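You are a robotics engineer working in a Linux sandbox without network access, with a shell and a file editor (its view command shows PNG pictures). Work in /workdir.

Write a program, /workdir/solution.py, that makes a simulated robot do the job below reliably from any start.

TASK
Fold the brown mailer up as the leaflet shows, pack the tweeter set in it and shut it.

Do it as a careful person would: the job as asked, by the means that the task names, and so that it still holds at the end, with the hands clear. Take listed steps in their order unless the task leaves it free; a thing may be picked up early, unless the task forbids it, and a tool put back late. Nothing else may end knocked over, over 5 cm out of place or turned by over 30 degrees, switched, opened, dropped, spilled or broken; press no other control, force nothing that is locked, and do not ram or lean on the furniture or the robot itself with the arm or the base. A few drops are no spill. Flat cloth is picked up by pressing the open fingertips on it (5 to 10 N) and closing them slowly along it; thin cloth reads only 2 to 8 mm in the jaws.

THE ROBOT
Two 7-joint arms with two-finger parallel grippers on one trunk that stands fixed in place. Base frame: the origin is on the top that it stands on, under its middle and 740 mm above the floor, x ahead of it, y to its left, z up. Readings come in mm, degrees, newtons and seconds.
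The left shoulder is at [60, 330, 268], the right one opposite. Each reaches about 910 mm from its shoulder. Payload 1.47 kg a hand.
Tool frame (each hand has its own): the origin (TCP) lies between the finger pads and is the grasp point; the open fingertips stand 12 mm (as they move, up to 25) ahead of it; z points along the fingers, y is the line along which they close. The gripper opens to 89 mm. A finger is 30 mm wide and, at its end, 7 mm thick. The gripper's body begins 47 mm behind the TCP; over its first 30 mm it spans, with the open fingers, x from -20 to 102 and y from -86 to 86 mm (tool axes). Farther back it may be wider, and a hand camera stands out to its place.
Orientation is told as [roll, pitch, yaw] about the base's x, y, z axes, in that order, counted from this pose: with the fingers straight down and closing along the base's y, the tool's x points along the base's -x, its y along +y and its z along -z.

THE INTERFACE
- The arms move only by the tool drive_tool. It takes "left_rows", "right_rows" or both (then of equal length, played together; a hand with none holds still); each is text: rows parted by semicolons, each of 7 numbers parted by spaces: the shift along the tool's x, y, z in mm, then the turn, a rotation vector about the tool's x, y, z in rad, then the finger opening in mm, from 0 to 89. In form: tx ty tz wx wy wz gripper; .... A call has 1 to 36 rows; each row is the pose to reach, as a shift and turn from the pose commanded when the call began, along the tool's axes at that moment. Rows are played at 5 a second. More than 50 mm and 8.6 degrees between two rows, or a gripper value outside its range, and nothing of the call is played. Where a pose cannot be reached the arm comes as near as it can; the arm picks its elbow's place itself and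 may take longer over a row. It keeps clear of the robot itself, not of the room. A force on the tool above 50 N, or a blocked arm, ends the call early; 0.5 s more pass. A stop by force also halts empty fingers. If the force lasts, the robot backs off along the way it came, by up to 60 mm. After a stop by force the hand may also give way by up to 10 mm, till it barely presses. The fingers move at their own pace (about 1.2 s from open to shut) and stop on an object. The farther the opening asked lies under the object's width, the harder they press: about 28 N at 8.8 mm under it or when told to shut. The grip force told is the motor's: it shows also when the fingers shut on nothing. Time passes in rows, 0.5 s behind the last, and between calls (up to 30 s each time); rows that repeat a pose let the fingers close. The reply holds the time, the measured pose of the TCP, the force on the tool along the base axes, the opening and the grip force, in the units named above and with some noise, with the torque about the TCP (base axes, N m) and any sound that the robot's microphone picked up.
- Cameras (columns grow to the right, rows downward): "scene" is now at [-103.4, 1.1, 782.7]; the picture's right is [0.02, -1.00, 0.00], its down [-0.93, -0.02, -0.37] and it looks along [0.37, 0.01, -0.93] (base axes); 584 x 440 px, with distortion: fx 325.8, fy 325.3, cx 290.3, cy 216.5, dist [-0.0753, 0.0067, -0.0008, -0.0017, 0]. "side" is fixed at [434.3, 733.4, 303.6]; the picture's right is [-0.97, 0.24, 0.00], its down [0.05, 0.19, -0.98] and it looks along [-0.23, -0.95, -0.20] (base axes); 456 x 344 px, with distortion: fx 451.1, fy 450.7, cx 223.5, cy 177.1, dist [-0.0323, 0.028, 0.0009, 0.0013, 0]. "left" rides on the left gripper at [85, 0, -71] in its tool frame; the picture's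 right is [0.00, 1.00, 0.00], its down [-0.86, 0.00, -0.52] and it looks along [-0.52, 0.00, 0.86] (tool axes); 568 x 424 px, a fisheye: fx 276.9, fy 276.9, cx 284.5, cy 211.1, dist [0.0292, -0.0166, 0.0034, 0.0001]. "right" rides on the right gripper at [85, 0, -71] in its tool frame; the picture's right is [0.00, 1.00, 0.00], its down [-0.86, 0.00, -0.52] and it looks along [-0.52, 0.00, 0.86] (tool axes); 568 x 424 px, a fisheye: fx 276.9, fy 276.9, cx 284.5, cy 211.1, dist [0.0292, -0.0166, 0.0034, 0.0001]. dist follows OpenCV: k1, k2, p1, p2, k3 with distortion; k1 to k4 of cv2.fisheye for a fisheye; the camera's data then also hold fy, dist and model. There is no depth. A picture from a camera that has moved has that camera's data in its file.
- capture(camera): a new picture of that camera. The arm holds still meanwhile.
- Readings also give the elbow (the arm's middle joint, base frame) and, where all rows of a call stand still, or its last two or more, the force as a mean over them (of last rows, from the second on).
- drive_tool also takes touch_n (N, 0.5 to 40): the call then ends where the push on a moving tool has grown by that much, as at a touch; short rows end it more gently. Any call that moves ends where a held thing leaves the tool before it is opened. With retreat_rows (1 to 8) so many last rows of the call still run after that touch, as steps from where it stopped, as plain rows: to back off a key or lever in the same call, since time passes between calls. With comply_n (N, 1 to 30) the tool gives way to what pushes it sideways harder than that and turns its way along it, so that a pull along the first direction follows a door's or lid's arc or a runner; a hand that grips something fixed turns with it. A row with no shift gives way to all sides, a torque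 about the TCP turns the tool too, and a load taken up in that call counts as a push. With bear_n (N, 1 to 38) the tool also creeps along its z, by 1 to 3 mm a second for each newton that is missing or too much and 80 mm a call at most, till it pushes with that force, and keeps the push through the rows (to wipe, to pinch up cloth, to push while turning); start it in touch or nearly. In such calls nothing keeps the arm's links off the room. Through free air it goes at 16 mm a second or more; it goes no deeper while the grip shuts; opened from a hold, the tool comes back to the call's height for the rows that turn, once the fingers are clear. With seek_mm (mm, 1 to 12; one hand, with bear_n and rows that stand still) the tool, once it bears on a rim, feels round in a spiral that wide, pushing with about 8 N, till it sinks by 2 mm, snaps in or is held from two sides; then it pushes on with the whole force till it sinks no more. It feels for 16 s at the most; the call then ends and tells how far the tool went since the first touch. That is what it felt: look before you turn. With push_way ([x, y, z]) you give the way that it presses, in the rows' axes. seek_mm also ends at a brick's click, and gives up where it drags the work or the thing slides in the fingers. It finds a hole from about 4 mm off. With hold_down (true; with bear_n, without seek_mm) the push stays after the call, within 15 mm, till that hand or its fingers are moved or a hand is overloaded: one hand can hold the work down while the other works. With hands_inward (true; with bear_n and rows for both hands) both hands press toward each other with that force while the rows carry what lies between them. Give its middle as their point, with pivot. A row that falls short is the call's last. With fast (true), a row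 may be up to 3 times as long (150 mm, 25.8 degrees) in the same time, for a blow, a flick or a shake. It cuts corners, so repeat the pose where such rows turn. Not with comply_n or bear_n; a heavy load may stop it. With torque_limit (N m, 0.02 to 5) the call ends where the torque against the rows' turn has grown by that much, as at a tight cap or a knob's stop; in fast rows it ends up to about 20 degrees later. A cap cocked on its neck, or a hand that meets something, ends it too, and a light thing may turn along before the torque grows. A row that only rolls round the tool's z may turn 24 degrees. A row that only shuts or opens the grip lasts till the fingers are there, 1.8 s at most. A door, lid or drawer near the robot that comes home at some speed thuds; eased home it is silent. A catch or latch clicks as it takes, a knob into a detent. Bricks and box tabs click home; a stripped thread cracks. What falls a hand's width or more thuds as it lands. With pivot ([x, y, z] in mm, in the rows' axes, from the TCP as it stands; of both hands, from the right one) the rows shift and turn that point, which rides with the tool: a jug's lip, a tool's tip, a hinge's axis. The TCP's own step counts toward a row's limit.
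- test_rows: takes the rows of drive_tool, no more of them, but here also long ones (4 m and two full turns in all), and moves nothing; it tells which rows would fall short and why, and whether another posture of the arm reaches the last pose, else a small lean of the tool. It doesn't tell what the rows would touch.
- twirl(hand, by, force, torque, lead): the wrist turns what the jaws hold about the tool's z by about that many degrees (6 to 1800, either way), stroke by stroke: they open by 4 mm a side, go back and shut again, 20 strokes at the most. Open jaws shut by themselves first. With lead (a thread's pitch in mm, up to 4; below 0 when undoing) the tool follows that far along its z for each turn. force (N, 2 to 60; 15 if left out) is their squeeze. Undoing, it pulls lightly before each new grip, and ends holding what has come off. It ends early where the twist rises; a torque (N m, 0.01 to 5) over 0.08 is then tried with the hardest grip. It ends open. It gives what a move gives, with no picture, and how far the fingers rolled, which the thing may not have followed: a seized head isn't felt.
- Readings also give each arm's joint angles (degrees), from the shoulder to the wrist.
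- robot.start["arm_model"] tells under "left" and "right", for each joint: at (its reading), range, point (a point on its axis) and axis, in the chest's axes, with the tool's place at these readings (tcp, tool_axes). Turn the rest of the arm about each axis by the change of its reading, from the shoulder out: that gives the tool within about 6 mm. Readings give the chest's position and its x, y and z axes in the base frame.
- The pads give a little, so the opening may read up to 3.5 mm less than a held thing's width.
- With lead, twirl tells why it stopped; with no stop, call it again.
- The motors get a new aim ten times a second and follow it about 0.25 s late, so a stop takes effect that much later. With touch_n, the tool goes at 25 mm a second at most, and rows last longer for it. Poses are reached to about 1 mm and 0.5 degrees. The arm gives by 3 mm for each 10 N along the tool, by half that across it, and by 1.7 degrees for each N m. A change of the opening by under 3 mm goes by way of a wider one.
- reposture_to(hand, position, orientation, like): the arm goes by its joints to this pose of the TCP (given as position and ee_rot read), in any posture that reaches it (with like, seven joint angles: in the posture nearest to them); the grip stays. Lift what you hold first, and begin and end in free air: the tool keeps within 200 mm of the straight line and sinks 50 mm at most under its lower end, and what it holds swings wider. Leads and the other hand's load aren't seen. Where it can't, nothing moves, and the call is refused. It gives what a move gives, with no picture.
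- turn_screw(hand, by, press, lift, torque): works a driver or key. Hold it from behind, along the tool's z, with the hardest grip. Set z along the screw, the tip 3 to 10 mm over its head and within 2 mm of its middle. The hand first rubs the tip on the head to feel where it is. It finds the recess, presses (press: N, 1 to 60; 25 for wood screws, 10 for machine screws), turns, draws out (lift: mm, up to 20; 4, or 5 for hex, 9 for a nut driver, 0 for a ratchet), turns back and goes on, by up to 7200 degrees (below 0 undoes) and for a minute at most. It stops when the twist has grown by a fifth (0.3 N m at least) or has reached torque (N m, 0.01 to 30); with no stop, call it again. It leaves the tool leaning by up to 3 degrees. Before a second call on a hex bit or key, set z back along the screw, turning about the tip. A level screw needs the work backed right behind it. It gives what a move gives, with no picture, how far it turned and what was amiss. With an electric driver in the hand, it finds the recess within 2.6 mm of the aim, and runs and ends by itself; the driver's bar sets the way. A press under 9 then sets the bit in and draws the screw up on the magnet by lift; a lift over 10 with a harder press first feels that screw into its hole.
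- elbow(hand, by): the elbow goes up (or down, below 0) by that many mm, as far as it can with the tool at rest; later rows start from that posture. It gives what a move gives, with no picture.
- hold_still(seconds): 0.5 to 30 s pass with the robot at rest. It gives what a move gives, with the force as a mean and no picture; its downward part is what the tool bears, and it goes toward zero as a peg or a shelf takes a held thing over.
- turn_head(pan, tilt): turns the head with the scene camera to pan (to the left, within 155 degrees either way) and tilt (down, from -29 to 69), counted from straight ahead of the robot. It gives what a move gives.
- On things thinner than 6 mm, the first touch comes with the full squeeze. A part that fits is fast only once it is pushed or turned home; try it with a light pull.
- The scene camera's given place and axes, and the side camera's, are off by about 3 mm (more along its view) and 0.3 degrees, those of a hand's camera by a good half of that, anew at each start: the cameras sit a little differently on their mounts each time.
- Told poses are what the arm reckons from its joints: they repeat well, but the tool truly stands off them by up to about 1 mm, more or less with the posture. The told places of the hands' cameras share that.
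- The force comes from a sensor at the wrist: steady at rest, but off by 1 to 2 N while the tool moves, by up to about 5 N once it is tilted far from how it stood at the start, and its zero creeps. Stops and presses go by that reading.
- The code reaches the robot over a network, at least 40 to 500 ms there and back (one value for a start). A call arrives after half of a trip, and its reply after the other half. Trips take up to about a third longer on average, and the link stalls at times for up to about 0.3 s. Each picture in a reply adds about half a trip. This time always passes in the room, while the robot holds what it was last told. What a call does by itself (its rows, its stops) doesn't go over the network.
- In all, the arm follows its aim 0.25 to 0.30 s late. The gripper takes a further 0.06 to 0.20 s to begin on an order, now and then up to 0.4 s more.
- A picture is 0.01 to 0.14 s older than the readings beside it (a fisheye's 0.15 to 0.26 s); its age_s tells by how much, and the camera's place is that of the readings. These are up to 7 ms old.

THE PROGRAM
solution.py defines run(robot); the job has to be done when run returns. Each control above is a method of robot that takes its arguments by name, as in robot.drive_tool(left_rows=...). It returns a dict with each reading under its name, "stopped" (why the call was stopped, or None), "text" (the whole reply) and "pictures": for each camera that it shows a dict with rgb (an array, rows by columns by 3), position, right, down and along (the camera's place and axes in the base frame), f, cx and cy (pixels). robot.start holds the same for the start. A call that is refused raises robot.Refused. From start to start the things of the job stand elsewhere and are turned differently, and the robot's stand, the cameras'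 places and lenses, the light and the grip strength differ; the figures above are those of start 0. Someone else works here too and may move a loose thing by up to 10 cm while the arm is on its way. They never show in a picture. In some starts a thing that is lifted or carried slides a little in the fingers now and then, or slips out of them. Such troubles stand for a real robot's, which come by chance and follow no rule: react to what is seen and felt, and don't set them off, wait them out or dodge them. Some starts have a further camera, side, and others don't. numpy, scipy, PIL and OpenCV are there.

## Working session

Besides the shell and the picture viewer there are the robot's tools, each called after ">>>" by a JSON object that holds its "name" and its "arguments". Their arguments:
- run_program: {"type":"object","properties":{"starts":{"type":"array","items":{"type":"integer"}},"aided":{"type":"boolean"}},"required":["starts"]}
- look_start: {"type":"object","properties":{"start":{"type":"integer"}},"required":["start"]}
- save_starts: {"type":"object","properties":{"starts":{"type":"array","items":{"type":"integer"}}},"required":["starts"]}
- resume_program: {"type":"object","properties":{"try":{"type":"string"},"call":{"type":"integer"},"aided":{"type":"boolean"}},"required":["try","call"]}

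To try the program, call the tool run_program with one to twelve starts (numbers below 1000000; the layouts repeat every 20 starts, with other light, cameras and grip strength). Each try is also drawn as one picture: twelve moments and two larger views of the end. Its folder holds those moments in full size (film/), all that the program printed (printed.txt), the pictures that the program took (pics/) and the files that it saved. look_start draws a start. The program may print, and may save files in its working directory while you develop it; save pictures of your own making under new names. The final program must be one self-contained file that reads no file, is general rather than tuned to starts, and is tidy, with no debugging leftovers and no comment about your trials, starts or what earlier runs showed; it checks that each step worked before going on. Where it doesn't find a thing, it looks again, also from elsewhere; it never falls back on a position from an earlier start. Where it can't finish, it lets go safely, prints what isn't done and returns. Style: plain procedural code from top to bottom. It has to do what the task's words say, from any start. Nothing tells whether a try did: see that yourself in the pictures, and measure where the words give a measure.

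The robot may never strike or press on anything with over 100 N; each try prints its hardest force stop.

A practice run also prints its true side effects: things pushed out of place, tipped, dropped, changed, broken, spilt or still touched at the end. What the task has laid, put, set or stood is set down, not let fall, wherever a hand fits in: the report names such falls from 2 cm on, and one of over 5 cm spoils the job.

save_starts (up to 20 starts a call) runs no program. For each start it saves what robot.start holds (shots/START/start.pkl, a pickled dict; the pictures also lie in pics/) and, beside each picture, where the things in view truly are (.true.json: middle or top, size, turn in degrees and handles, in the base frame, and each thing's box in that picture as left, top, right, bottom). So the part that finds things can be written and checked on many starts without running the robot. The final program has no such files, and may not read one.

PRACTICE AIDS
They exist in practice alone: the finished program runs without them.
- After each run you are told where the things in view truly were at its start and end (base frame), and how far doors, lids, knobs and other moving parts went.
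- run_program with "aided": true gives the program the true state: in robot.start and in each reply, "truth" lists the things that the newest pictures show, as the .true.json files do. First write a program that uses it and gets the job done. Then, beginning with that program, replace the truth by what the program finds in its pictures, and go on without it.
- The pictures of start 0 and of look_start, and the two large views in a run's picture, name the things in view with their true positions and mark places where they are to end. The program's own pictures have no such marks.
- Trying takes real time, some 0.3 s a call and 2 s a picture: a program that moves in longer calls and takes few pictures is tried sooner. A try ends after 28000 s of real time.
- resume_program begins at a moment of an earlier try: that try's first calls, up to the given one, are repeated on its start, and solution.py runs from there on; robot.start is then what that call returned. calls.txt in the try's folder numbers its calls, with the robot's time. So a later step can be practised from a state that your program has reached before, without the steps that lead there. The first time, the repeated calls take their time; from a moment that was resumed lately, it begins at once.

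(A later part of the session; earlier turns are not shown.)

```bash
cd /workdir && cat runs/056_start3/log.txt | cut -c1-260; wc -l runs/056_start3/trace.txt
```

```text
#9 17 tweeter [0.77, 0.84] 1.1s [190.6 316.7 -46. ] err [4.6 0.7 0. ]
#9 17 blank q [0.89] 0.2s model [140.6 -45.7 106.1] err [0.6 1.3 0.1]
#9 17 == STEP 1 moving the tweeter set aside
#9 17 grasp [ 0.   0.  15.1] [-0.4 -0.  -0.9] [array([240., 345.,   0.])]
#11 25 tweeter [0.66, 0.72] 0.1s [186.1 314.2 -46. ] err [ 0.1 -1.8  0. ]
#19 38 tweeter [0.69, 0.73] 0.1s [241.  342.9   0. ] err [ 1.  -2.1  0. ]
#24 45 blank q [0.91] 0.2s model [141.3 -47.4 105.9] err [ 1.3 -0.4 -0.1]
#24 45 == STEP 2 bringing the blank within reach
#24 45 cage ((('ear', 1), (-1, 4, 0)), (('back', -1), (1, 27, 0))) to [253.  -35.   42.4] 0.9s
#48 101 blank q [0.89] 0.2s model [210.9  12.   68. ] err [0.9 0.  0. ]
#48 101 cage ((('back', 1), (1, 15, 0)), (('front', -1), (1, 27, 30))) to [ 208. -145.    0.] 0.8s
#71 157 PRINT bringing the blank within reach: it found no way there; nothing moved; trying again
#78 170 blank q [0.76] 0.2s model [202.5 -88.4  22.6] err [ 0.5 -1.4  0.6]
#78 170 cage ((('back', 1), (1, 4, 0)), (('front', -1), (1, 27, 30))) to [ 208. -145.    0.] 0.6s
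#102 228 blank q [0.73] 0.2s model [ 205.4 -130.7    4.6] err [-1.6 -1.7 -0.4]
#102 228 cage ((('flap', -1), (1, 27, 30)), (('ear', 1), (1, 4, 0))) to [ 208. -145.    0.] 0.8s
#121 272 blank q [0.78] 0.2s model [ 209.  -146.1   -0.4] err [ 0.  -2.1 -0.4]
#123 272 blank q [0.77] 0.2s model [ 209.1 -146.    -0.4] err [ 0.1 -2.  -0.4]
#137 315 calib q [0.94] 0.6s model [ 208.  -143.2   -0.6] err [-1.   0.8 -0.6]
#137 315 [ 1.3 -0.6  2.6  0.6  1.2  1.1 -1.1 -1.2 -1.   1.2  0.5 -2.1]
#137 315 == STEP 3 folding the front wall up
#145 332 fitR q [0.94] 0.1s model [ 209.8 -144.9   -0.6] err [-1.2  0.1 -0.6]
#169 382 fitLR q [0.98] 0.5s model [ 206.2 -136.1   -0.8] err [-1.8  0.9  0.2] lfe=-27/-30
#169 382 == STEP 4 raising the tuck flap
#174 394 fitL q [0.99] 0.1s model [ 206.  -134.4   -0.8] err [-1.   1.6  0.2] lfe=-27/-30
#185 413 PRINT raising the tuck flap: the fingers found no edge to push on; trying again
#193 426 fitLR q [0.97] 0.1s model [ 202.7 -170.6   -1.6] err [-1.3  0.4 -0.6] lfe=-27/-30
#209 462 fitL q [0.99] 0.1s model [ 209.2 -142.3   -0.3] err [-0.8  1.7 -0.3]
#232 502 fitLR q [0.95] 0.3s model [ 207.7 -149.1   -0.1] err [-1.3  0.9 -0.1] TF=55/58
#232 502 == STEP 5 raising the back wall
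#240 517 fitL q [0.97] 0.1s model [ 208.3 -148.9    0.2] err [-0.7  1.1  0.2] TF=55/58
#248 544 PRINT raising the back wall: stopped in row 7 (left hand): the arm was blocked; trying again
#259 565 fitLR q [0.46, 0.45] 0.3s model [ 197.1 -238.6  -21.8] err [-1.9  0.4  0.2] BW=0/53 TF=63/-1 rfe=1/-29
#259 565 ASSIST
#261 572 PRINT raising the back wall: stopped in row 2 (right hand): the arm was blocked (forearm on something outside); trying again
#262 574 PRINT Not done: stopped in row 3 (right hand): the arm was blocked (forearm on something outside), and what follows it.
#264 577  stopped in row 3 (right hand): the arm was blocked (forearm on something outside)

During handling of the above exception, another exception occurred:

Traceback (most recent call last):
  File "solution.py", line 1539, in run
    try: _run(_Proxy(robot)); _log("end")
         ~~~~^^^^^^^^^^^^^^^
  File "solution.py", line 1412, in run
    withdraw()
    ~~~~~~~~^^
  File "solution.py", line 418, in withdraw
    release(hand)
    ~~~~~~~^^^^^^
  File "solution.py", line 411, in release
    go(hand, (np.r_[away[:2], TRAVEL_Z], None, None), (None, None, None))
    ~~^^^^^^^^^^^^^^^^^^^^^^^^^^^^^^^^^^^^^^^^^^^^^^^^^^^^^^^^^^^^^^^^^^^
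  File "solution.py", line 315, in go
    return drive({hand: poses}, **options)
  File "solution.py", line 308, in drive
    raise Mishap(stop.split(";")[0])
<run_path>.Mishap: stopped in row 2 (right hand): the arm was blocked (forearm on something outside)

268 runs/056_start3/trace.txt
```

View /workdir/runs/056_start3/film.png

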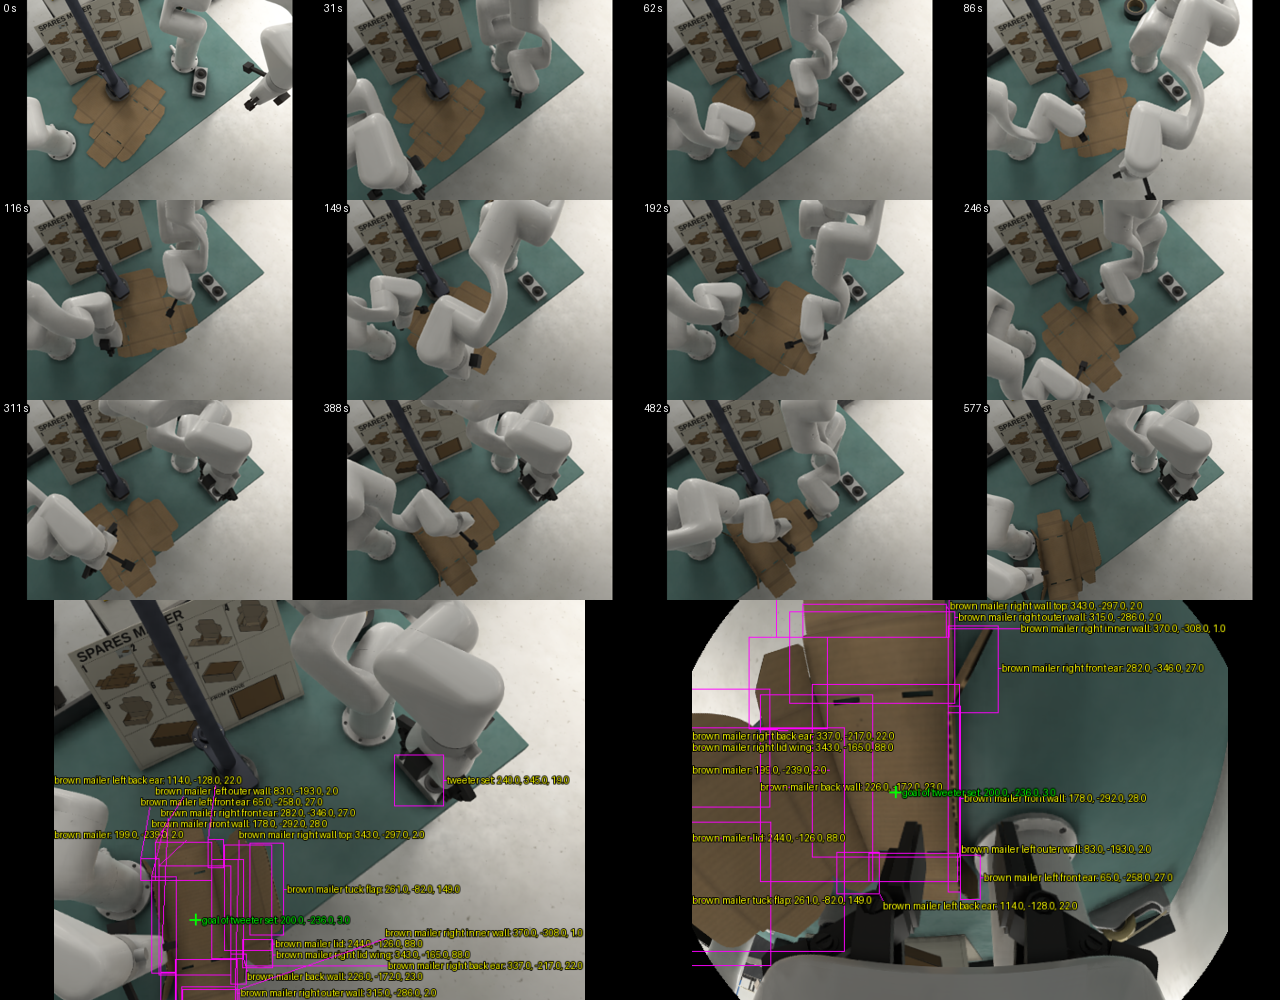

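```bash
cd /workdir && dev/tr 056_start3 1 121 190
```

```text
#1 4.1 reposture<survey L[297.4 239.7 287.9] F[0.1 0.3 0.1] g89 q[3 -35 11 134 8 92 10] | M=140,-47,106 TW=186,316,19,-46 tilt0
#2 8.0 reposture<survey R[297.4 -240.3 288.2] F[-0.1 -0.2 0.1] g89 q[2 -35 12 134 9 92 10] |
#3 9.1 survey<set_out L[297.6 239.9 288. ] F[-0.1 0. 0.1] g89 R[297.4 -240.3 288.3] F[-0.1 -0.4 0.1] g89 |
#4 capture<survey |
#5 capture<survey |
#6 13.1 travel<rest L[290.4 235.6 268.7] F[0.1 -0.1 0.3] g89 |
#7 16.8 travel<rest R[290.5 -234.7 267.5] F[0. 0. 0.1] g89 |
#8 capture<survey |
#9 capture<survey |
#9 == STEP 1 moving the tweeter set aside
#10 24.7 travel<take_tweeter L[332.3 -149.9 95.4] F[-0.2 0.1 0.3] g82 |
#11 capture<spot_tweeter |
#12 28.9 take_tweeter<park_tweeter L[330.1 -145.6 21.3] F[-0.2 -0.4 0.4] g82 |
#13 30.6 take_tweeter<park_tweeter L[332.5 -144.5 15.2] F[-0. -0.4 0.4] g57 | TW=186,315,19,-46 tilt0
#14 31.6 take_tweeter<park_tweeter L[332.3 -144.5 21.4] F[-2.4 -2.3 -11.3] g57 | TW=186,315,25,-46 tilt4
#15 34.0 park_tweeter<set_out L[347.9 -203.9 25.4] F[0.2 -0.3 -1.3] g57 | TW=238,345,28,0 tilt4
#16 35.4 set_down<park_tweeter L[347.4 -204.3 20.6] F[0.2 -0.3 -1.8] g57 TOUCH | TW=238,345,24,0 tilt4
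#17 36.8 set_down<park_tweeter L[346.5 -207.2 27.6] F[0.2 -0.2 0.2] g84 | TW=240,345,19,0 tilt0
#18 38.3 set_down<park_tweeter L[347.1 -206.5 103. ] F[0.4 -0. 0.5] g84 |
#19 capture<spot_tweeter |
#20 39.8 release<withdraw L[344.4 -217.2 125.5] F[0.1 0.1 0.3] g84 |
#21 41.5 release<withdraw L[344.7 -216.9 259.1] F[0.2 -0.1 0.4] g84 |
#22 45.4 travel<rest L[228.1 -221.2 267.1] F[0.1 -0. 0.2] g88 |
#23 capture<check_blank |
#24 capture<check_blank |
#24 == STEP 2 bringing the blank within reach
#25 49.9 travel<slide_blank L[142.9 -120.1 46.3] F[0.1 0.2 0.2] g50 |
#26 55.6 travel<slide_blank R[-172.9 81.4 51.8] F[-0.8 0.5 -0.3] g0 |
#27 within_reach<slide_blank every row is in reach |
#28 57.3 slide_blank<set_out L[141.9 -119.6 8.5] F[-0.2 0.3 0.1] g50 R[-171.5 80.1 14.3] F[-0.5 0.5 -0.5] g0 |
#29 59.5 slide_blank<set_out L[142.3 -119.7 1.4] F[-0.8 0.2 0.9] g50 TOUCH |
#30 61.7 slide_blank<set_out R[-171.3 79.7 6.6] F[-0.8 0.1 0.4] g0 TOUCH |
#31 63.8 slide_blank<set_out L[134.3 -105.9 2.3] F[1.1 -0.4 0.2] g50 R[-161. 69.1 7.7] F[-2.3 1.3 0.7] g0 | M=139,-48,106
#32 66.9 slide_blank<set_out L[103.4 -155.4 4.1] F[0.8 1.6 4.4] g50 R[-145.3 80.3 7.6] F[-0.2 0.3 -0.5] g0 | M=158,-43,95
#33 70.0 slide_blank<set_out L[72.4 -192. 4. ] F[0.6 -0.7 4.2] g50 R[-125.8 86. 8.3] F[-0.6 0.3 -0.5] g0 TOUCH | M=177,-39,84
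#34 71.1 slide_blank<set_out L[68.6 -197. 4.3] F[1.2 1.4 5. ] g50 R[-123. 87. 8.] F[-0.4 0.4 -0.4] g0 | M=180,-38,83
#35 74.1 slide_blank<set_out L[28.8 -232.1 2.6] F[-0.1 0.4 0.2] g50 R[-94.8 86.1 8.4] F[-0.7 0.5 -0.6] g0 | M=195,-28,74
#36 77.2 slide_blank<set_out L[-12.8 -259.1 3.3] F[-0. 0.2 0.2] g50 R[-63.2 78.7 9.5] F[-2. 1.1 3. ] g0 | M=201,-10,71
#37 80.1 slide_blank<set_out L[-53.9 -276.9 2.4] F[-0.1 0.1 -0.1] g50 R[-28. 62.2 9.7] F[-1.9 0.4 3.8] g0 | M=210,12,68
#38 81.7 slide_blank<set_out L[-59.1 -284.8 62. ] F[-0.3 0.1 -0.2] g50 R[-25.7 71.7 67.1] F[-0.1 0.4 -0.3] g0 |
#39 83.0 release<withdraw L[-58.3 -283.2 86.5] F[-0.2 0.2 0.1] g50 |
#40 84.8 release<withdraw L[-58.4 -283.8 249.8] F[-0.2 -0.2 -0.2] g50 |
#41 86.1 release<withdraw R[-29.2 60.6 89.6] F[-0.3 0.4 -0.2] g0 |
#42 88.0 release<withdraw R[-30. 61.2 250.4] F[-0.1 0.5 -0.2] g0 |
#43 91.6 travel<rest R[-221. -92. 267.4] F[-0.2 0.4 -0.1] g89 |
#44 93.0 reposture<rest R[-221.5 -91.6 268.1] F[-0.1 0.1 -0.3] g89 q[-26 -58 31 145 26 89 81] |
#45 97.5 travel<rest L[231.4 -220. 268.2] F[-0.1 0.2 -0.1] g89 |
#46 100.9 reposture<rest L[231.2 -219.9 267.3] F[-0.4 -0.1 0. ] g89 q[-26 -58 31 145 26 89 82] |
#47 capture<check_blank |
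#48 capture<check_blank |
#49 108.0 travel<slide_blank L[173. 81.4 49.4] F[-0.5 -0.1 0. ] g0 |
#50 112.9 travel<slide_blank R[-172.7 -112.1 196.1] F[-0.4 -0.1 -0.4] g0 |
#51 116.4 travel<slide_blank R[-167.1 -83.8 51.2] F[-0.2 -0.1 -0.5] g0 |
#52 within_reach<slide_blank every row is in reach |
#53 117.8 slide_blank<set_out L[172.6 81.1 12.3] F[-0.6 -0.1 0. ] g0 R[-165.7 -84.3 14.6] F[-0. -0.2 -0.7] g0 |
#54 120.0 slide_blank<set_out L[172.6 80.8 4.1] F[-0.4 -0.1 0.6] g0 TOUCH |
#55 122.2 slide_blank<set_out R[-165.1 -84.2 7.1] F[0.1 -0.2 -0.1] g0 TOUCH |
#56 124.3 slide_blank<set_out L[161.4 69.8 5.2] F[0.1 0. 0.4] g0 R[-154.1 -72.7 8. ] F[-0.6 -0.1 0. ] g0 | M=211,12,68
#57 126.8 slide_blank<set_out L[146.9 27. 4.9] F[-0.4 -0.1 0.2] g0 R[-190.6 -50.6 7.9] F[-0.4 -0.3 -0.3] g0 | M=210,-15,57
#58 129.8 slide_blank<set_out L[126.7 -16.7 5.6] F[-0.4 -0.4 0. ] g0 R[-219.3 -26.2 8.4] F[-0.3 -0.2 -0.4] g0 | M=210,-40,46
#59 132.9 slide_blank<set_out L[99.1 -60.9 6.7] F[0.8 1.1 4.3] g0 R[-241.6 -1.7 8.1] F[-0.7 -0.5 -0.2] g0 | M=209,-63,36
#60 135.5 slide_blank<set_out L[77.3 -88. 6.5] F[-0.9 1.1 3.3] g0 R[-252.9 12.9 7.6] F[-0.3 -0.1 -0.8] g0 TOUCH | M=211,-76,30
#61 137.0 slide_blank<set_out L[70. -97.3 6.9] F[-0.9 -0. 1. ] g0 R[-256.2 18.1 8.3] F[-0.6 -0.3 -0.8] g0 TOUCH | M=212,-81,28
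#62 138.1 slide_blank<set_out L[64.8 -103.1 6.6] F[-0.4 -0.1 0.5] g0 R[-258.8 21.5 9.3] F[-0.2 0. -0.7] g0 | M=212,-82,27
#63 141.2 slide_blank<set_out L[23.5 -142.9 6.9] F[-0.6 -0.1 -0.3] g0 R[-267.6 42.8 9. ] F[-0.1 -1. 2.3] g0 | M=207,-84,25
#64 144.2 slide_blank<set_out L[-23.6 -178.7 6.9] F[-0.6 -0.1 0. ] g0 R[-270.9 60.5 9.6] F[-0.3 -1.6 2.9] g0 | M=202,-87,22
#65 145.7 slide_blank<set_out L[-13.7 -182.2 65.4] F[-0.5 -0.2 -0.2] g0 R[-281.5 65. 67. ] F[-0.4 0. -0.5] g0 |
#66 147.2 release<withdraw L[-20.2 -179.2 90.2] F[-0.8 -0.1 -0.2] g0 |
#67 149.0 release<withdraw L[-19.6 -179. 249.8] F[-0.5 -0.4 -0.4] g0 |
#68 150.3 release<withdraw R[-269.6 66.4 89.4] F[-0.8 0.1 -0.9] g0 |
#69 152.2 release<withdraw R[-269.6 66.1 250. ] F[-0.6 0.1 -0.6] g0 |
#70 157.1 travel<rest R[-202.4 -113. 265.7] F[-0.2 0.1 -1.8] g89 q[4 -58 24 148 12 88 69] STOP stopped in row 22 (right hand): the force on the tool passed its limit at 64 N ( |
#72 158.9 travel<rest R[-192.4 -129.7 265.6] F[-1.8 -0.6 -1.9] g89 q[-2 -56 27 147 14 86 80] STOP stopped in row 6 (left hand): the force on the tool passed its limit at 73 N (th |
#73 160.3 reposture<rest R[-199.6 -166.5 268. ] F[0. 0. -0.4] g89 q[-26 -57 31 144 26 89 81] |
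#74 165.4 travel<rest L[122.3 -23.3 289.5] F[-0.4 -0.4 0. ] g89 |
#75 168.4 travel<rest L[176. 49.5 297.4] F[-0.4 -0.4 -0.1] g89 |
#76 170.5 travel<rest L[236.5 10. 267.4] F[-0.6 -0.1 0.1] g89 |
#77 capture<check_blank |
#78 capture<check_blank |
#79 177.2 travel<slide_blank L[180.8 124.4 186.8] F[-0.3 -0.5 0.3] g0 |
#80 180.0 travel<slide_blank L[173.4 82.2 46.7] F[-0.2 -0.3 -0.1] g0 |
#81 185.3 travel<slide_blank R[-123.9 -84.9 181.6] F[-0.2 -0.4 -1. ] g0 |
#82 187.6 travel<slide_blank R[-165.5 -84.2 50.7] F[0. -0.8 -0.9] g0 |
#83 within_reach<slide_blank every row is in reach |
#84 189.3 slide_blank<set_out L[173.3 81.7 8.9] F[-0.1 -0.3 -0.2] g0 R[-166.4 -83.3 14.8] F[-0.3 -0.3 -0.9] g0 |
#85 191.6 slide_blank<set_out L[173.5 81.3 1.1] F[-0.4 -0.1 0.4] g0 TOUCH |
#86 193.9 slide_blank<set_out R[-166.5 -82.7 7. ] F[-0. -0.3 -0.3] g0 TOUCH |
#87 196.0 slide_blank<set_out L[162.5 69.7 2.3] F[-0.2 -0.5 0.1] g0 R[-154.9 -71.8 7.5] F[-0.3 -0.3 -0.8] g0 | M=203,-87,23
#88 197.8 slide_blank<set_out L[163. 50.4 2.7] F[-0.7 -0.9 0.7] g0 R[-162.6 -70.5 8. ] F[-0.4 -0.7 0. ] g0 TOUCH | M=203,-98,19 rt=-2
#89 200.3 slide_blank<set_out L[163.5 10.1 3.6] F[-0. -0.3 0.8] g0 R[-173.8 -66.9 8.8] F[-0.3 -0.5 -0.9] g0 | M=204,-115,12
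#90 203.9 slide_blank<set_out L[158.8 -51.4 3.5] F[-0.9 -0.4 0.2] g0 R[-186.7 -60.8 8.3] F[-0.2 -0.5 -0.8] g0 | M=207,-129,5
#91 205.6 slide_blank<set_out L[168.3 -48.4 61.8] F[-0.3 -0.4 0. ] g0 R[-196.4 -65.4 66.5] F[-0.2 -0.3 -0.8] g0 |
#92 206.8 release<withdraw L[167. -48.2 86.6] F[-0.3 -0.5 -0.3] g0 |
#93 208.9 release<withdraw L[167.2 -47.6 248.4] F[-0.4 -0.7 -0.1] g0 |
#94 210.2 release<withdraw R[-189. -55.8 89.3] F[-0.2 -0.4 -0.8] g0 |
#95 212.1 release<withdraw R[-189.2 -56.4 250.3] F[-0.4 -0.5 -1. ] g0 |
#96 217.3 travel<rest R[15.2 -163.7 267.9] F[-0.1 -0.2 -0.3] g89 |
#97 218.6 travel<rest R[25. -169.3 268. ] F[0.1 -0.1 -0.3] g89 |
#98 223.7 travel<rest L[193.2 175.2 264.8] F[-0.4 -0.3 -0.2] g88 |
#99 226.7 travel<rest L[204.3 264.2 267.3] F[-0.4 -0.6 -0.3] g88 |
#100 228.1 reposture<rest L[204.8 264.8 267.9] F[-0.3 -0.7 0.2] g88 q[-25 -58 31 145 26 89 82] |
#101 capture<check_blank |
#102 capture<check_blank |
#103 233.6 travel<slide_blank L[-113.5 228.5 53.7] F[-0.2 -0.5 -0.1] g0 |
#104 239.3 travel<slide_blank R[123.4 -117.6 192.3] F[-0.1 -0.1 -0.2] g49 |
#105 242.7 travel<slide_blank R[141.2 -119.7 45.1] F[-0.3 -0.3 -0.4] g49 |
#106 within_reach<slide_blank every row is in reach |
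#107 244.1 slide_blank<set_out L[-111.5 228.6 13.8] F[0.1 -0.6 0.1] g0 R[142.6 -120.6 9.7] F[0.3 -0.3 -0.5] g49 |
#108 246.3 slide_blank<set_out L[-111.3 228.6 7. ] F[0.1 -0.5 0.3] g0 TOUCH |
#109 248.6 slide_blank<set_out R[143.1 -120.5 1.4] F[0.1 0.1 0. ] g49 TOUCH |
#110 250.6 slide_blank<set_out L[-99. 220. 8.5] F[-1.7 1.1 2.2] g0 R[135.1 -107.1 2.6] F[2. -3. -0.6] g49 | M=207,-131,4
#111 252.5 slide_blank<set_out L[-78.7 212.3 8.9] F[-2.2 1.6 6. ] g0 R[126.8 -131.2 3.3] F[-0.2 -0.9 0.9] g49 | M=209,-144,0
#112 254.0 slide_blank<set_out L[-86.4 218.9 66.4] F[0.2 -0.6 -0.2] g0 R[130.6 -140.8 61.3] F[-0. -0.4 -0.5] g49 |
#113 255.2 release<withdraw L[-75. 217.4 89.3] F[0.4 -0.5 -0.2] g0 |
#114 257.1 release<withdraw L[-74. 218.8 250. ] F[0.4 -0.4 0. ] g0 |
#115 258.4 release<withdraw R[130. -138.3 86.7] F[-0.2 -0.4 -0.4] g49 |
#116 260.3 release<withdraw R[129.3 -138.2 249.7] F[-0. -0.3 -0.6] g49 |
#117 265.4 travel<rest R[89.1 -117.9 265.7] F[0.1 -0.6 -0.5] g89 |
#118 267.9 travel<rest R[76.3 -110.7 267.7] F[0.2 -0.5 -0.3] g89 |
#119 271.9 travel<rest L[113. 357.7 268.9] F[0.2 -0.5 -0.2] g89 |
#120 capture<check_blank |
#121 capture<check_blank |
```

```bash
cd /workdir && dev/tr 056_start3 137 264 200
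```

```text
#137 315.2 travel<rest R[81.2 -88.2 268.3] F[-0.1 -0.1 0.1] g89 |
#137 == STEP 3 folding the front wall up
#138 320.4 travel<come_in L[42. 40.2 59.1] F[0.1 -0.1 -0.3] g0 |
#139 323.1 come_in<hold_down L[41.6 39.6 13.7] F[0.1 -0.1 -0.6] g0 |
#140 325.2 hold_down<fold_front L[42.6 40. 5. ] F[-0.2 0.4 0.4] g0 TOUCH | M=210,-144,0
#141 327.5 bear<hold_down L[43.7 38.9 3.4] F[-7.6 7.1 29.7] g0 | M=211,-145,0
#142 329.0 bear<hold_down L[43.7 38.9 3.4] F[2.5 -0.6 30.1] g0 |
#143 330.4 bear<hold_down L[43.7 38.9 3.4] F[-1.4 0.7 30.1] g0 |
#144 331.9 bear<hold_down L[43.7 38.9 3.4] F[-0.3 -0.2 31.1] g0 |
#145 capture<look |
#146 334.9 travel<come_in R[41.8 -133.5 27.2] F[-0.2 -0.4 -0.5] g0 |
#147 336.6 come_in<touch_table R[42.7 -131.9 6.8] F[-0.3 -0.2 -0.3] g0 |
#148 338.9 touch_table<fold_edge R[42.3 -131.3 1. ] F[-0.2 -0.1 -0.3] g0 TOUCH |
#149 339.8 touch_table<fold_edge R[42.5 -131.2 1.1] F[-0.1 -0.2 -0.3] g0 |
#150 342.5 press_edge<fold_edge R[41.9 -124.5 1.3] F[0.2 -1. -0.4] g0 TOUCH |
#151 343.6 press_edge<fold_edge R[41.3 -123.6 1.5] F[1.8 -13.8 0.8] g0 | M=211,-144,0
#152 344.7 press_edge<fold_edge R[41. -122.6 1.5] F[1.5 -15.5 0.9] g0 | M=211,-143,-1
#153 345.8 press_edge<fold_edge R[41. -122.5 1.5] F[0.6 -16.8 2. ] g0 |
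#154 347.3 fold_edge<fold_front R[40.2 -114.3 27.2] F[-1. -15. 1.8] g0 | M=210,-142,-1 FW=29
#155 348.4 fold_edge<fold_front R[41.7 -132.1 1.3] F[0. 0. -0.5] g0 | FW=9
#156 351.4 press_edge<fold_edge R[42. -122.9 1. ] F[-0.2 -0.4 -0.3] g0 TOUCH |
#157 352.4 press_edge<fold_edge R[41.9 -121.1 1.2] F[0.6 -3. -0.4] g0 |
#158 353.5 press_edge<fold_edge R[41.9 -120.8 1.4] F[2.1 -9.8 0.3] g0 |
#159 357.6 fold_edge<fold_front R[42.1 -33.5 22.3] F[-5.1 -11.2 19.4] g0 | FW=148 rfe=-29 lfe=-29
#160 367.2 fold_edge<fold_front L[41.7 43.7 3.2] F[-0.6 3.9 30.9] g0 R[42. -31.6 18.8] F[-2.2 -3.7 7.5] g0 | M=211,-142,-1 FW=154 rfe=-56 lfe=-56
#161 369.9 fold_edge<fold_front R[42. -104.6 48.1] F[0. -0.3 -0.4] g0 | FW=91 rfe=-30 lfe=-30
#162 371.2 release<withdraw R[46.7 -106.2 73.5] F[-0.2 -0.2 -0.5] g0 |
#163 373.0 release<withdraw R[47. -105.5 248.1] F[-0.2 -0.6 -0.7] g0 |
#164 374.3 release<withdraw L[35.8 57. 10.1] F[0. 0. -0.8] g0 | M=208,-137,-1
#165 376.4 release<withdraw L[36.5 57.3 243.8] F[0. -0.1 -0.6] g0 |
#166 378.1 travel<rest R[81.3 -88.7 266.3] F[-0.2 -0.3 -0.4] g85 |
#167 382.3 travel<rest L[76.1 380.7 267.7] F[-0.1 -0.4 -0.1] g88 |
#168 capture<look |
#169 capture<look |
#169 == STEP 4 raising the tuck flap
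#170 387.7 travel<come_in R[9.4 149.2 59. ] F[0. 0. -0.1] g0 |
#171 390.4 come_in<hold_down R[10.8 150.5 13.7] F[0.1 -0.4 -0.5] g0 |
#172 392.4 hold_down<raise_flap R[10.7 151.2 4.8] F[-0.2 -0.2 1.3] g0 TOUCH | M=208,-136,-1
#173 394.0 bear<hold_down R[10.4 151. 4. ] F[0.3 -0.7 3.2] g0 q[21 10 52 152 97 -1 -26] STOP stopped in row 4 (right hand): the force on the tool passed its limit at 58 N (t |
#174 capture<look | M=207,-136,-1
#175 397.5 travel<come_in L[9.4 288.4 27.1] F[0.1 -0.7 -0.3] g0 | M=207,-137,-1
#176 399.7 come_in<touch_table L[10.3 287.5 7.2] F[0.1 -0.4 -0.1] g0 |
#177 402.1 touch_table<fold_edge L[10.7 287.8 1. ] F[0.2 -0.2 0.3] g0 TOUCH |
#178 403.1 touch_table<fold_edge L[10.7 287.8 1. ] F[0.2 -0.3 0.3] g0 |
#179 406.9 press_edge<fold_edge L[10.7 274.5 1.1] F[0.2 -0.3 0. ] g0 TOUCH | M=206,-142,-1
#180 408.0 press_edge<fold_edge L[10.7 269.1 1.2] F[0.6 0.1 -0.3] g0 | M=206,-146,-1
#181 409.0 press_edge<fold_edge L[10.8 264.3 1.1] F[0.3 0.2 0. ] g0 | M=206,-151,-1
#182 410.1 press_edge<fold_edge L[10.6 258.7 1.1] F[0.3 -0.1 -0.2] g0 | M=205,-156,-1
#183 411.2 press_edge<fold_edge L[10.7 254.2 1.1] F[0.3 -0.5 -0.2] g0 | M=205,-161,-1
#184 412.2 press_edge<fold_edge L[10.9 249.3 1.3] F[0.4 -0.1 -0.2] g0 | M=205,-166,-1
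#185 413.3 press_edge<fold_edge L[10.8 244.2 1.1] F[0.3 0.3 0.2] g0 | M=204,-171,-1
#186 414.6 release<withdraw L[15.8 244.4 26.2] F[0.4 -0.6 -0.1] g0 |
#187 416.6 release<withdraw L[16.1 245.2 248.3] F[0.2 -0.3 -0.1] g0 |
#188 417.9 release<withdraw R[10.1 138.7 28.9] F[0.1 0.2 -0.1] g0 |
#189 420.0 release<withdraw R[8. 135.6 260.1] F[0.3 -0.2 -0.3] g0 |
#190 422.1 travel<rest L[77.8 370.8 267.9] F[0.4 -0.6 -0.1] g89 |
#191 425.7 travel<rest R[84.4 -99.1 267.4] F[0.1 -0.3 -0.6] g88 |
#192 capture<look |
#193 capture<look |
#194 430.7 travel<come_in R[45.1 -55.8 72. ] F[0. -0.3 -0.6] g33 |
#195 433.2 come_in<pinch_front R[45.5 -55.3 29.6] F[-0.3 -0.3 -0.4] g33 |
#196 434.9 pinch<pinch_front R[45.4 -55.2 29.6] F[-0.3 -0.3 -0.3] g3 | M=205,-169,-2
#197 437.4 bring_to<raise_flap R[51.5 -28.2 29.6] F[0. -0.3 -0.5] g3 | M=210,-144,0
#198 438.9 release<withdraw R[45.5 -55.2 30.4] F[0.2 -0.3 -0.8] g30 |
#199 440.1 release<withdraw R[48.4 -55.4 55.1] F[0.1 -0.5 -0.7] g30 |
#200 442.0 release<withdraw R[48.9 -55.3 247. ] F[-0.1 -0.5 -0.5] g30 |
#201 445.7 travel<rest R[82.2 -89.5 268.5] F[-0.2 -0.1 -0.5] g88 |
#202 450.2 travel<come_in R[10.8 149.9 58.5] F[0. 0.1 0. ] g0 |
#203 452.7 come_in<hold_down R[10.1 149.4 13.4] F[-0.1 -0.1 0. ] g0 |
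#204 454.8 hold_down<raise_flap R[10.4 150. 4.8] F[-0.4 0. 0.8] g0 TOUCH | M=210,-143,0
#205 457.0 bear<hold_down R[10.4 149.8 3.4] F[-5. -8.7 36.5] g0 |
#206 458.5 bear<hold_down R[10.3 149.6 3.4] F[1.2 -3.1 39.4] g0 |
#207 460.0 bear<hold_down R[10.2 149.8 3.3] F[-0.9 0.8 37.3] g0 | M=210,-144,0
#208 461.5 bear<hold_down R[10.2 149.7 3.3] F[0.6 -0.1 36.7] g0 |
#209 capture<look |
#210 464.8 travel<come_in L[10. 288. 27.] F[0.2 -0.4 -0.1] g0 |
#211 466.3 come_in<touch_table L[10.1 287.6 7.5] F[0.4 -0.5 0. ] g0 |
#212 468.6 touch_table<fold_edge L[10.2 287.8 1.2] F[0.2 -0.5 0.1] g0 TOUCH |
#213 469.6 touch_table<fold_edge L[10.2 287.7 1.2] F[0.2 -0.5 0.1] g0 |
#214 472.5 press_edge<fold_edge L[10.3 279.7 1.4] F[0.6 0. -0.1] g0 TOUCH |
#215 473.6 press_edge<fold_edge L[10.1 279.7 1.3] F[1.9 9.9 2.9] g0 |
#216 474.7 press_edge<fold_edge L[9.7 278.9 1.2] F[2. 13.2 4.8] g0 | M=210,-145,0
#217 475.8 press_edge<fold_edge L[9.7 278.4 1.2] F[0.6 15.7 6.6] g0 |
#218 477.3 fold_edge<raise_flap L[8.5 270.9 22.8] F[1.7 12.6 0.8] g0 | M=210,-147,0 TF=27
#219 478.4 fold_edge<raise_flap L[9.8 288.2 1.1] F[0.2 -0.6 0.2] g0 | TF=8
#220 482.0 press_edge<fold_edge L[9.7 276.1 1. ] F[0.2 0.4 -0.1] g0 TOUCH |
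#221 483.1 press_edge<fold_edge L[9.7 275.9 0.9] F[0.4 5.8 1.9] g0 |
#222 484.2 press_edge<fold_edge L[9.7 275.8 0.9] F[1.8 8.1 2.4] g0 |
#223 487.5 fold_edge<raise_flap L[9.6 216.6 32.3] F[1.5 3.6 0.1] g0 | TF=114
#224 489.9 fold_edge<raise_flap L[9.5 275. 33.9] F[0.4 -0.5 -0.5] g0 | TF=58
#225 491.2 release<withdraw L[15.1 274.8 58.4] F[0.4 -0.7 -0.1] g0 |
#226 493.1 release<withdraw L[14.5 275.7 247.9] F[0. -0.6 -0.5] g0 |
#227 494.3 release<withdraw R[5. 131.2 18.6] F[-0.3 -0.1 0. ] g0 | M=209,-150,0
#228 496.4 release<withdraw R[6.1 130.8 251.1] F[0.2 -0.1 -0.1] g0 |
#229 498.5 travel<rest L[78.8 377.2 267.5] F[0. -0.8 -0.2] g88 |
#230 502.1 travel<rest R[80.5 -92.4 267.4] F[-0.1 -0.4 -0.3] g89 |
#231 capture<look |
#232 capture<look |
#232 == STEP 5 raising the back wall
#233 506.0 travel<come_in R[77.9 -14.4 59.3] F[-0.4 -0.2 -0.5] g0 |
#234 508.6 come_in<hold_down R[78.1 -15.3 14.1] F[-0.4 -0.3 -0.1] g0 |
#235 510.6 hold_down<raise_back R[78.5 -15.5 6.4] F[-0.3 -0.5 1.3] g0 TOUCH |
#236 512.9 bear<hold_down R[78.4 -15.2 4.3] F[-5.7 -2.6 28.2] g0 |
#237 514.4 bear<hold_down R[78.5 -15.1 4.4] F[-0.8 0.9 25.5] g0 |
#238 515.8 bear<hold_down R[78.5 -15.1 4.4] F[-0.9 0.9 25.4] g0 |
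#239 517.3 bear<hold_down R[78.5 -15.1 4.4] F[-0.6 -2.8 25.6] g0 |
#240 capture<look |
#241 522.7 travel<come_in L[50.1 296.4 252.5] F[-0.1 -0.2 -0.5] g44 |
#242 528.2 travel<come_in L[-0.6 249.7 59.8] F[0.2 -0.1 -0.3] g44 | M=209,-149,0
#243 530.8 come_in<raise_back L[0.6 229.1 19.9] F[0.4 -0.1 -0.3] g44 |
#244 532.5 pinch<raise_back L[1.1 228. 19.2] F[0.3 -2.5 -0.2] g3 | TF=61
#245 537.6 swing<raise_back L[-0.1 19. 178.1] F[-1.8 2. -1.2] g3 | BW=99 LID=8 TF=-27 rw=-3
#246 538.8 raise_back<fold_up R[73.6 -16.3 21.4] F[0.3 -1.5 -1.4] g0 | M=211,-158,1 FW=90 BW=97 TF=-24 rw=-11
#247 540.6 raise_back<fold_up R[183.7 -106.2 131.3] F[-0.6 -0.6 -0.5] g0 | M=211,-159,0 rw=-1
#248 544.1 swing<raise_back L[1.5 -9.1 173.1] F[1. -0. 1.6] g3 q[176 -38 -91 116 -43 64 -77] !left hand out of reach, approached as far as the arm can: row 6 (row 6: the arm would meet the other arm; 
#249 545.8 release<withdraw L[1.5 -8.8 172.9] F[0.7 -0.3 -0.4] g30 | M=197,-237,-19 tilt3 BW=75 LID=3 TF=-2
#250 547.2 release<withdraw L[0.6 -6.1 196.3] F[0.8 -0.3 -0.2] g30 | M=198,-237,-20 tilt9 BW=70
#251 548.5 release<withdraw L[0.6 -6.6 246.4] F[0.7 -0.6 -0.4] g30 | M=200,-237,-22 tilt14 BW=52 LID=0 lfe=-24
#252 549.8 release<withdraw R[198. -107.3 152.3] F[-0.4 -0.5 -0.4] g0 | M=199,-239,-22
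#253 551.3 release<withdraw R[197.5 -107.6 252.1] F[-0.4 -0.7 -0.4] g0 |
#254 553.7 travel<rest R[81.7 -86.6 267.7] F[0. 0. -0.4] g89 |
#255 558.8 travel<rest L[50. 228.2 265.1] F[0.6 -0.9 -0.4] g89 |
#256 563.1 travel<rest L[83.3 384. 268.9] F[0.7 -0.7 -0.2] g89 |
#257 565.4 reposture<rest L[83.4 383.6 267.7] F[0.5 -0.4 -0.2] g89 q[-26 -58 31 145 26 89 82] |
#258 capture<look |
#259 capture<look |
#260 570.0 travel<come_in R[44.4 -57. 71.9] F[0.1 -0.4 -0.4] g34 |
#261 572.1 come_in<pinch_front R[45.1 -58.7 72. ] F[-0.1 -0.5 -0.4] g34 q[47 -78 -57 175 -48 84 64] ELBOW-564 STOP stopped in row 2 (right hand): the arm was blocked (forearm on something outside |
#262 574.1 release<withdraw R[47.4 -60.1 81.7] F[0.2 -0.2 -0.5] g34 q[44 -76 -52 174 -44 83 62] ELBOW-554 STOP stopped in row 3 (right hand): the arm was blocked (forearm on something outside |
#263 575.4 release<withdraw R[50.8 -60.3 106.9] F[-0.1 -0.3 -0.4] g34 ELBOW-557 |
#264 577.2 release<withdraw R[51. -61.9 115.6] F[0. -0.5 -0.3] g34 q[44 -75 -44 171 -36 86 60] ELBOW-546 STOP stopped in row 2 (right hand): the arm was blocked (forearm on something outside |
```

```bash
cd /workdir && grep -n "^def " dev/ops.py | tr '\n' ';'; echo; cat dev/lg2; sed -n '/^def op_back/,/^def /p' dev/ops.py | head -60; cat dev/kin.py | head -80
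```

```text
4:def gap(): return geo.dist(geo.cloud(*measured('left'),S['grip']['left']),*measured('right'),S['grip']['right']);5:def side(p,R,n,g=0):;8:def travel(h,p,R,g=0,z=245):;14:def hold(h,p,R,n,g=0):;27:def unhold(h,up=110,aside=(0,0)):;30:def press_edge(h,n3,P,f0):;37:def edge_fold(h,p,n,L,P,tops,R,Rlate,r=43):;58:def fold_front():;63:def raise_flap():;69:def raise_back():;86:def lid_pose(a,el,g,r=162.7,d=20):;90:def lower_back():;95:def station(x,y,yaw): S['M']=(np.array([x,y,0.]),rot('z',yaw));96:def carry(h,xm,cam,path,lean=0):;109:def ear_pose(s,w,phi,z=13,back=0):;116:def ear(h,s,w,top=150,a0=-18):;125:def base_hold(h,s,n=25):;127:def park(h,to,lean,flip=0):;132:def chain_lift(h,s):;152:def straddle(s,xi,xo,z,lean=0):;155:def heard(r):;159:def roll(h,s):;165:def let_go(h,g=30,up=90):;168:def slide_to(h,path):;174:def right_walls(h,s):;187:def wait(sec):;189:def press_back(top=160,held=False):;207:def grip_front(h,x):;211:def bear(h,n):;215:def wing_pose(s,x,yf,g,z=110,lean=55,cam=1,yh=57.5):;218:def wing_path(s,**kw):;223:def wing(h,s):;232:def tf_pose(s,lam,a,g=0,d=0,x=45):;236:def fold_tuck(h,s,top=105,dwell=6):;243:def pack(h,yc=-6):;252:def corner(p,n,R):;255:def chain(lam,a,r,yh=55.5):;259:def on_flap(s,lam,a,up=0,yh=62.):;263:def on_lid(s,lam,r,up=0,yh=60.):;266:def shut(A,B,s,skip=False):;
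#!/usr/bin/env python3
import sys,re
last={}
for l in open('/workdir/runs/%s/log.txt'%sys.argv[1]):
    parts=l.rstrip().split('|'); o=parts[0]
    if len(parts)>1:
        m=re.search(r'M=\[([-\d.]+), ([-\d.]+), [-\d.]+\] ([-\d.]+)',parts[1])
        if m and m.groups()!=last.get('m'): o+=' M=%.0f,%.0f,%.0f'%tuple(map(float,m.groups())); last['m']=m.groups()
        for k,v in re.findall(r'(\w+)=(-?[\d.]+)',parts[1]):
            if abs(float(v)-last.get(k,0))>1.5: o+=' %s=%.0f'%(k,float(v)); last[k]=float(v)
    print(re.sub(r' +',' ',o).replace('tip=','')[:170])
import numpy as np
from scipy.spatial.transform import Rotation as Rot
LO = np.array([-175, -116, -175, -3, -175, -95, -175.0])
HI = np.array([175, 118, 175, 181, 175, 178, 175.0])
LINKS = np.array([[0, 0, 0], [0, 0, 0], [0, 0, 293], [52.5, 0, 0], [-77.5, 0, 342.5], [0, 0, 0], [-76, 0, 97], [0, 0, 149.8]], float)
def fk(hand, q):
    s = -1.0 if hand == "left" else 1.0
    p = np.array([60.0, -330.0 * s, 268.0]); R = np.eye(3)
    pts = np.zeros((7, 3)); axs = np.zeros((7, 3)); frames=[]
    for j, a in enumerate(np.radians(q)):
        p = p + R @ LINKS[j]
        pts[j] = p
        if j % 2 == 0:
            c, n = np.cos(a * s), np.sin(a * s)
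            axs[j] = R[:, 2] * s
            R = R @ np.array([[c, -n, 0], [n, c, 0], [0, 0, 1]])
        else:
            c, n = np.cos(a), np.sin(a)
            axs[j] = R[:, 1]
            R = R @ np.array([[c, 0, n], [0, 1, 0], [-n, 0, c]])
        frames.append(R)
    return p + R @ LINKS[7], R * [-1, -1, 1], pts, axs, frames
def ik(hand, p, R, q0, pull=0.3, iters=60):
    q = np.array(q0, float)
    for it in range(iters):
        p1, R1, pts, axs, _ = fk(hand, q)
        e = np.r_[(p - p1) / 300, Rot.from_matrix(R @ R1.T).as_rotvec()]
        J = np.vstack([np.cross(axs, p1 - pts).T / 300, axs.T])
        Ji = J.T @ np.linalg.inv(J @ J.T + 1e-4 * np.eye(6))
        u = (q - (LO + HI) / 2) / ((HI - LO) / 2)
        g = -np.radians(q) * [0, 0, 1, 0, 0.3, 0, 0] - 3 * u ** 9
        dq = Ji @ e + (np.eye(7) - Ji @ J) @ g * (pull if it < iters - 8 else 0)
        dq *= min(1, 0.35 / (np.abs(dq).max() + 1e-9))
        q = np.clip(q + np.degrees(dq), LO + 1, HI - 1)
        if np.abs(dq).max() < 2e-4 and np.abs(e).max() < 1e-3: break
    return q, float(np.linalg.norm(e))
def natural(hand, p, R):
    s = -1.0 if hand == "left" else 1.0
    w = p - R[:, 2] * 247
    az = np.degrees(np.arctan2(w[1] + 330 * s, w[0] - 60)) * s
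    best = None
    for q7 in (-120, 0, 120):
        q, e = ik(hand, p, R, [az, -15, 0, 125, 0, 70, q7])
        u = (q - (LO + HI) / 2) / ((HI - LO) / 2)
        c = e * 1000 + (q[2] / 90) ** 2 + 0.3 * (q[4] / 90) ** 2 + (u ** 8).sum()
        if best is None or c < best[0]: best = (c, q, e)
    return best[1], best[2]
```

```bash
cd /workdir && sed -n '63,95p;189,206p' dev/ops.py; dev/lg2 047_start7 | grep -n -i -E "back|lid|swing" | head -30
```

```text
def raise_flap():
    true_frame()
    go('left',*at([0,285,130],ltool([0,1],(12,0))))
    hold('right',[10,150],ltool([1,0],(0,-22)),30); rep('hold'); true_frame()
    edge_fold('left',[10,265],(0,-1),45.8,18,[120],ltool([0,1],(12,0)),ltool([0,1],(15,5)),36)
    unhold('right')
def raise_back():
    true_frame()
    hold('right',[78,-15],ltool([0,-1],(35,-5)),25); rep('hold'); true_frame()
    def pose(a,el,g,r=162.7,d=20):
        t=np.radians(a); R=S['M'][1]@rot('x',el-90)@axes([0,0,-1],[-1,0,0])
        c=np.array([0,56.5+r*np.cos(t),1.5+r*np.sin(t)]); u=np.array([0,np.cos(np.radians(el)),np.sin(np.radians(el))])
        return at(c+u*d,R,0)[:2]+(g,)
    fly('left',*pose(0,75,44,d=110)); go('left',*pose(0,70,44,d=60)); sync('left')
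    drive({'left':[pose(0,68,44)]},mm=10); drive({'left':[pose(0,68,0)]}); rep('pinched',['left']); print(S['last']['left_grip_width'])
    el=lambda a: np.interp(a,[0,105,150],[70,80,105])
    for A in (np.arange(5,31,5),np.arange(36,61,6),np.arange(66,91,6),np.arange(95,106,5)):
        drive({'left':[pose(a,el(a),0,r=np.interp(a,[90,114],[162.7,161])) for a in A]}); rep('arc %g'%A[-1],['left'])
    print(gap())
    unhold('right',120,(90,-60)); rep('holder off',['left'])
    for A in (np.arange(110,131,4),np.arange(134,151,4)):
        drive({'left':[pose(a,el(a),0,r=161) for a in A]}); rep('arc %g'%A[-1],['left'])
    lower_back()
def lid_pose(a,el,g,r=162.7,d=20):
    t=np.radians(a); R=S['M'][1]@rot('x',el-90)@axes([0,0,-1],[-1,0,0])
    c=np.array([0,56.5+r*np.cos(t),1.5+r*np.sin(t)]); u=np.array([0,np.cos(np.radians(el)),np.sin(np.radians(el))])
    return at(c+u*d,R,0)[:2]+(g,)
def lower_back():
    pose=lid_pose
    drive({'left':[pose(a,np.interp(a,[82,148],[82,105]),0,r=162) for a in np.arange(148,81,-6)]}); rep('back',['left'])
    drive({'left':[pose(82,82,40)]}); drive({'left':[pose(82,82,40,d=90)]}); sync('left'); rep('off')

def station(x,y,yaw): S['M']=(np.array([x,y,0.]),rot('z',yaw))
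def press_back(top=160,held=False):
    true_frame()
    if not held: hold('right',[170,0],ltool([1,0],(10,0)),25,70); rep('hold'); true_frame()
    h='left'; R=ltool([-1,0],(-8,8))
    def lead(y,z): return at([30,y+7,z+1],R)
    def on(a,r,off=1.5):
        t,u=np.radians(a),np.radians(a+5)
        p=np.array([56.5,1.5])+min(r,53)*np.array([np.cos(t),np.sin(t)])+max(r-53,0)*np.array([np.cos(u),np.sin(u)])+off*np.array([np.sin(t),-np.cos(t)])
        return lead(*p)
    fly(h,*lead(165,230)); go(h,*lead(165,128)); sync(h)
    for P in ([(58,148),(75,148),(95,148),(110,145)],[(118,125),(125,100)],[(130,70),(134,52),(138,46)],[(145,44),(152,42)],[(top,41)]*2):
        drive({h:[on(*q) for q in P]},mm=12); rep('spiral %s'%(P[-1],),[h])
    for i in range(3):
        wait(3); rep('dwell',[h])
    drive({h:[on(*q) for q in [(150,43),(136,48),(125,100),(110,145),(95,148),(80,148)]]},mm=15); rep('back',[h])
    drive({h:[lead(100,160),lead(100,260)]}); sync(h); rep('off',[h])
    unhold('right')

1:@639.6 bear R [ 43.3 -55.7 29.1] F=[ 3.1 -1.2 6.5] M=234,-50,-93 FW=89 BW=87 lfe=90 lo=90 lt=80 li=99 ro=90 rt=81 ri=98 LID=2 TF=2
3:@656.2 wing g=0 L [-132.9 51.7 97.7] F=[-1. 2.1 -0.7] LID=8 lw=11
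5:@659.4 wing g=0 L [-97.9 33.1 106.4] F=[-3.4 0.7 -0.2] M=235,-51,-94 LID=2 lw=88
6:@661.6 wing g=48 L [-97.6 57.6 107.9] F=[-2. -0.7 -1. ] LID=-1
10:@672.7 wing left L [-158.2 58.1 111.8] F=[ 0.1 0.4 -0.3] M=234,-50,-93 LID=1 lw=97
15:@697.7 wing g=0 R [133.1 51.7 97.2] F=[ 1.9 1.1 -1.7] M=233,-52,-94 LID=5 rw=8
16:@699.6 wing g=0 R [124.7 35.1 99.7] F=[ 3.3 2.4 -1.9] M=232,-52,-94 LID=10 rw=22
17:@701.4 wing g=0 R [ 98.9 34. 106.7] F=[ 4.2 -0.1 -3.2] M=234,-50,-93 LID=2 rw=77
19:@705.0 wing g=29 R [ 77. 55.6 107. ] F=[ 3.6 -1.1 -1.5] M=235,-49,-92 LID=-1 rw=137
20:@706.2 wing g=10 R [ 71.4 56.5 107.2] F=[ 3.2 -1.6 -1.5] LID=-3 rw=160
22:@714.5 wing left R [159.1 57.9 113.1] F=[ 0.7 -0.5 -1.7] M=233,-51,-93 LID=1 rw=94
23:@728.1 TF pinched 3.3 R [ 44.7 57.6 190.2] F=[-0.2 -1.4 -1.6] LID=-2 TF=0
24:@729.9 tuck (-30, 32) R [ 44.6 112.9 177.3] F=[ 0.7 -1.6 2.5] M=234,-51,-93 BW=83 LID=-21 TF=28
25:@731.7 tuck (-60, 80) R [ 44. 146.4 137.5] F=[2.9 2.5 3.8] LID=-51 TF=78
28:@742.7 back R [ 44.8 90.2 175.6] F=[1.8 1.6 0.9] LID=-17 TF=59
29:@746.2 off R [ 44.8 54.6 225.1] F=[ 0.9 -0.3 -1.5] M=233,-51,-94 LID=-22
```

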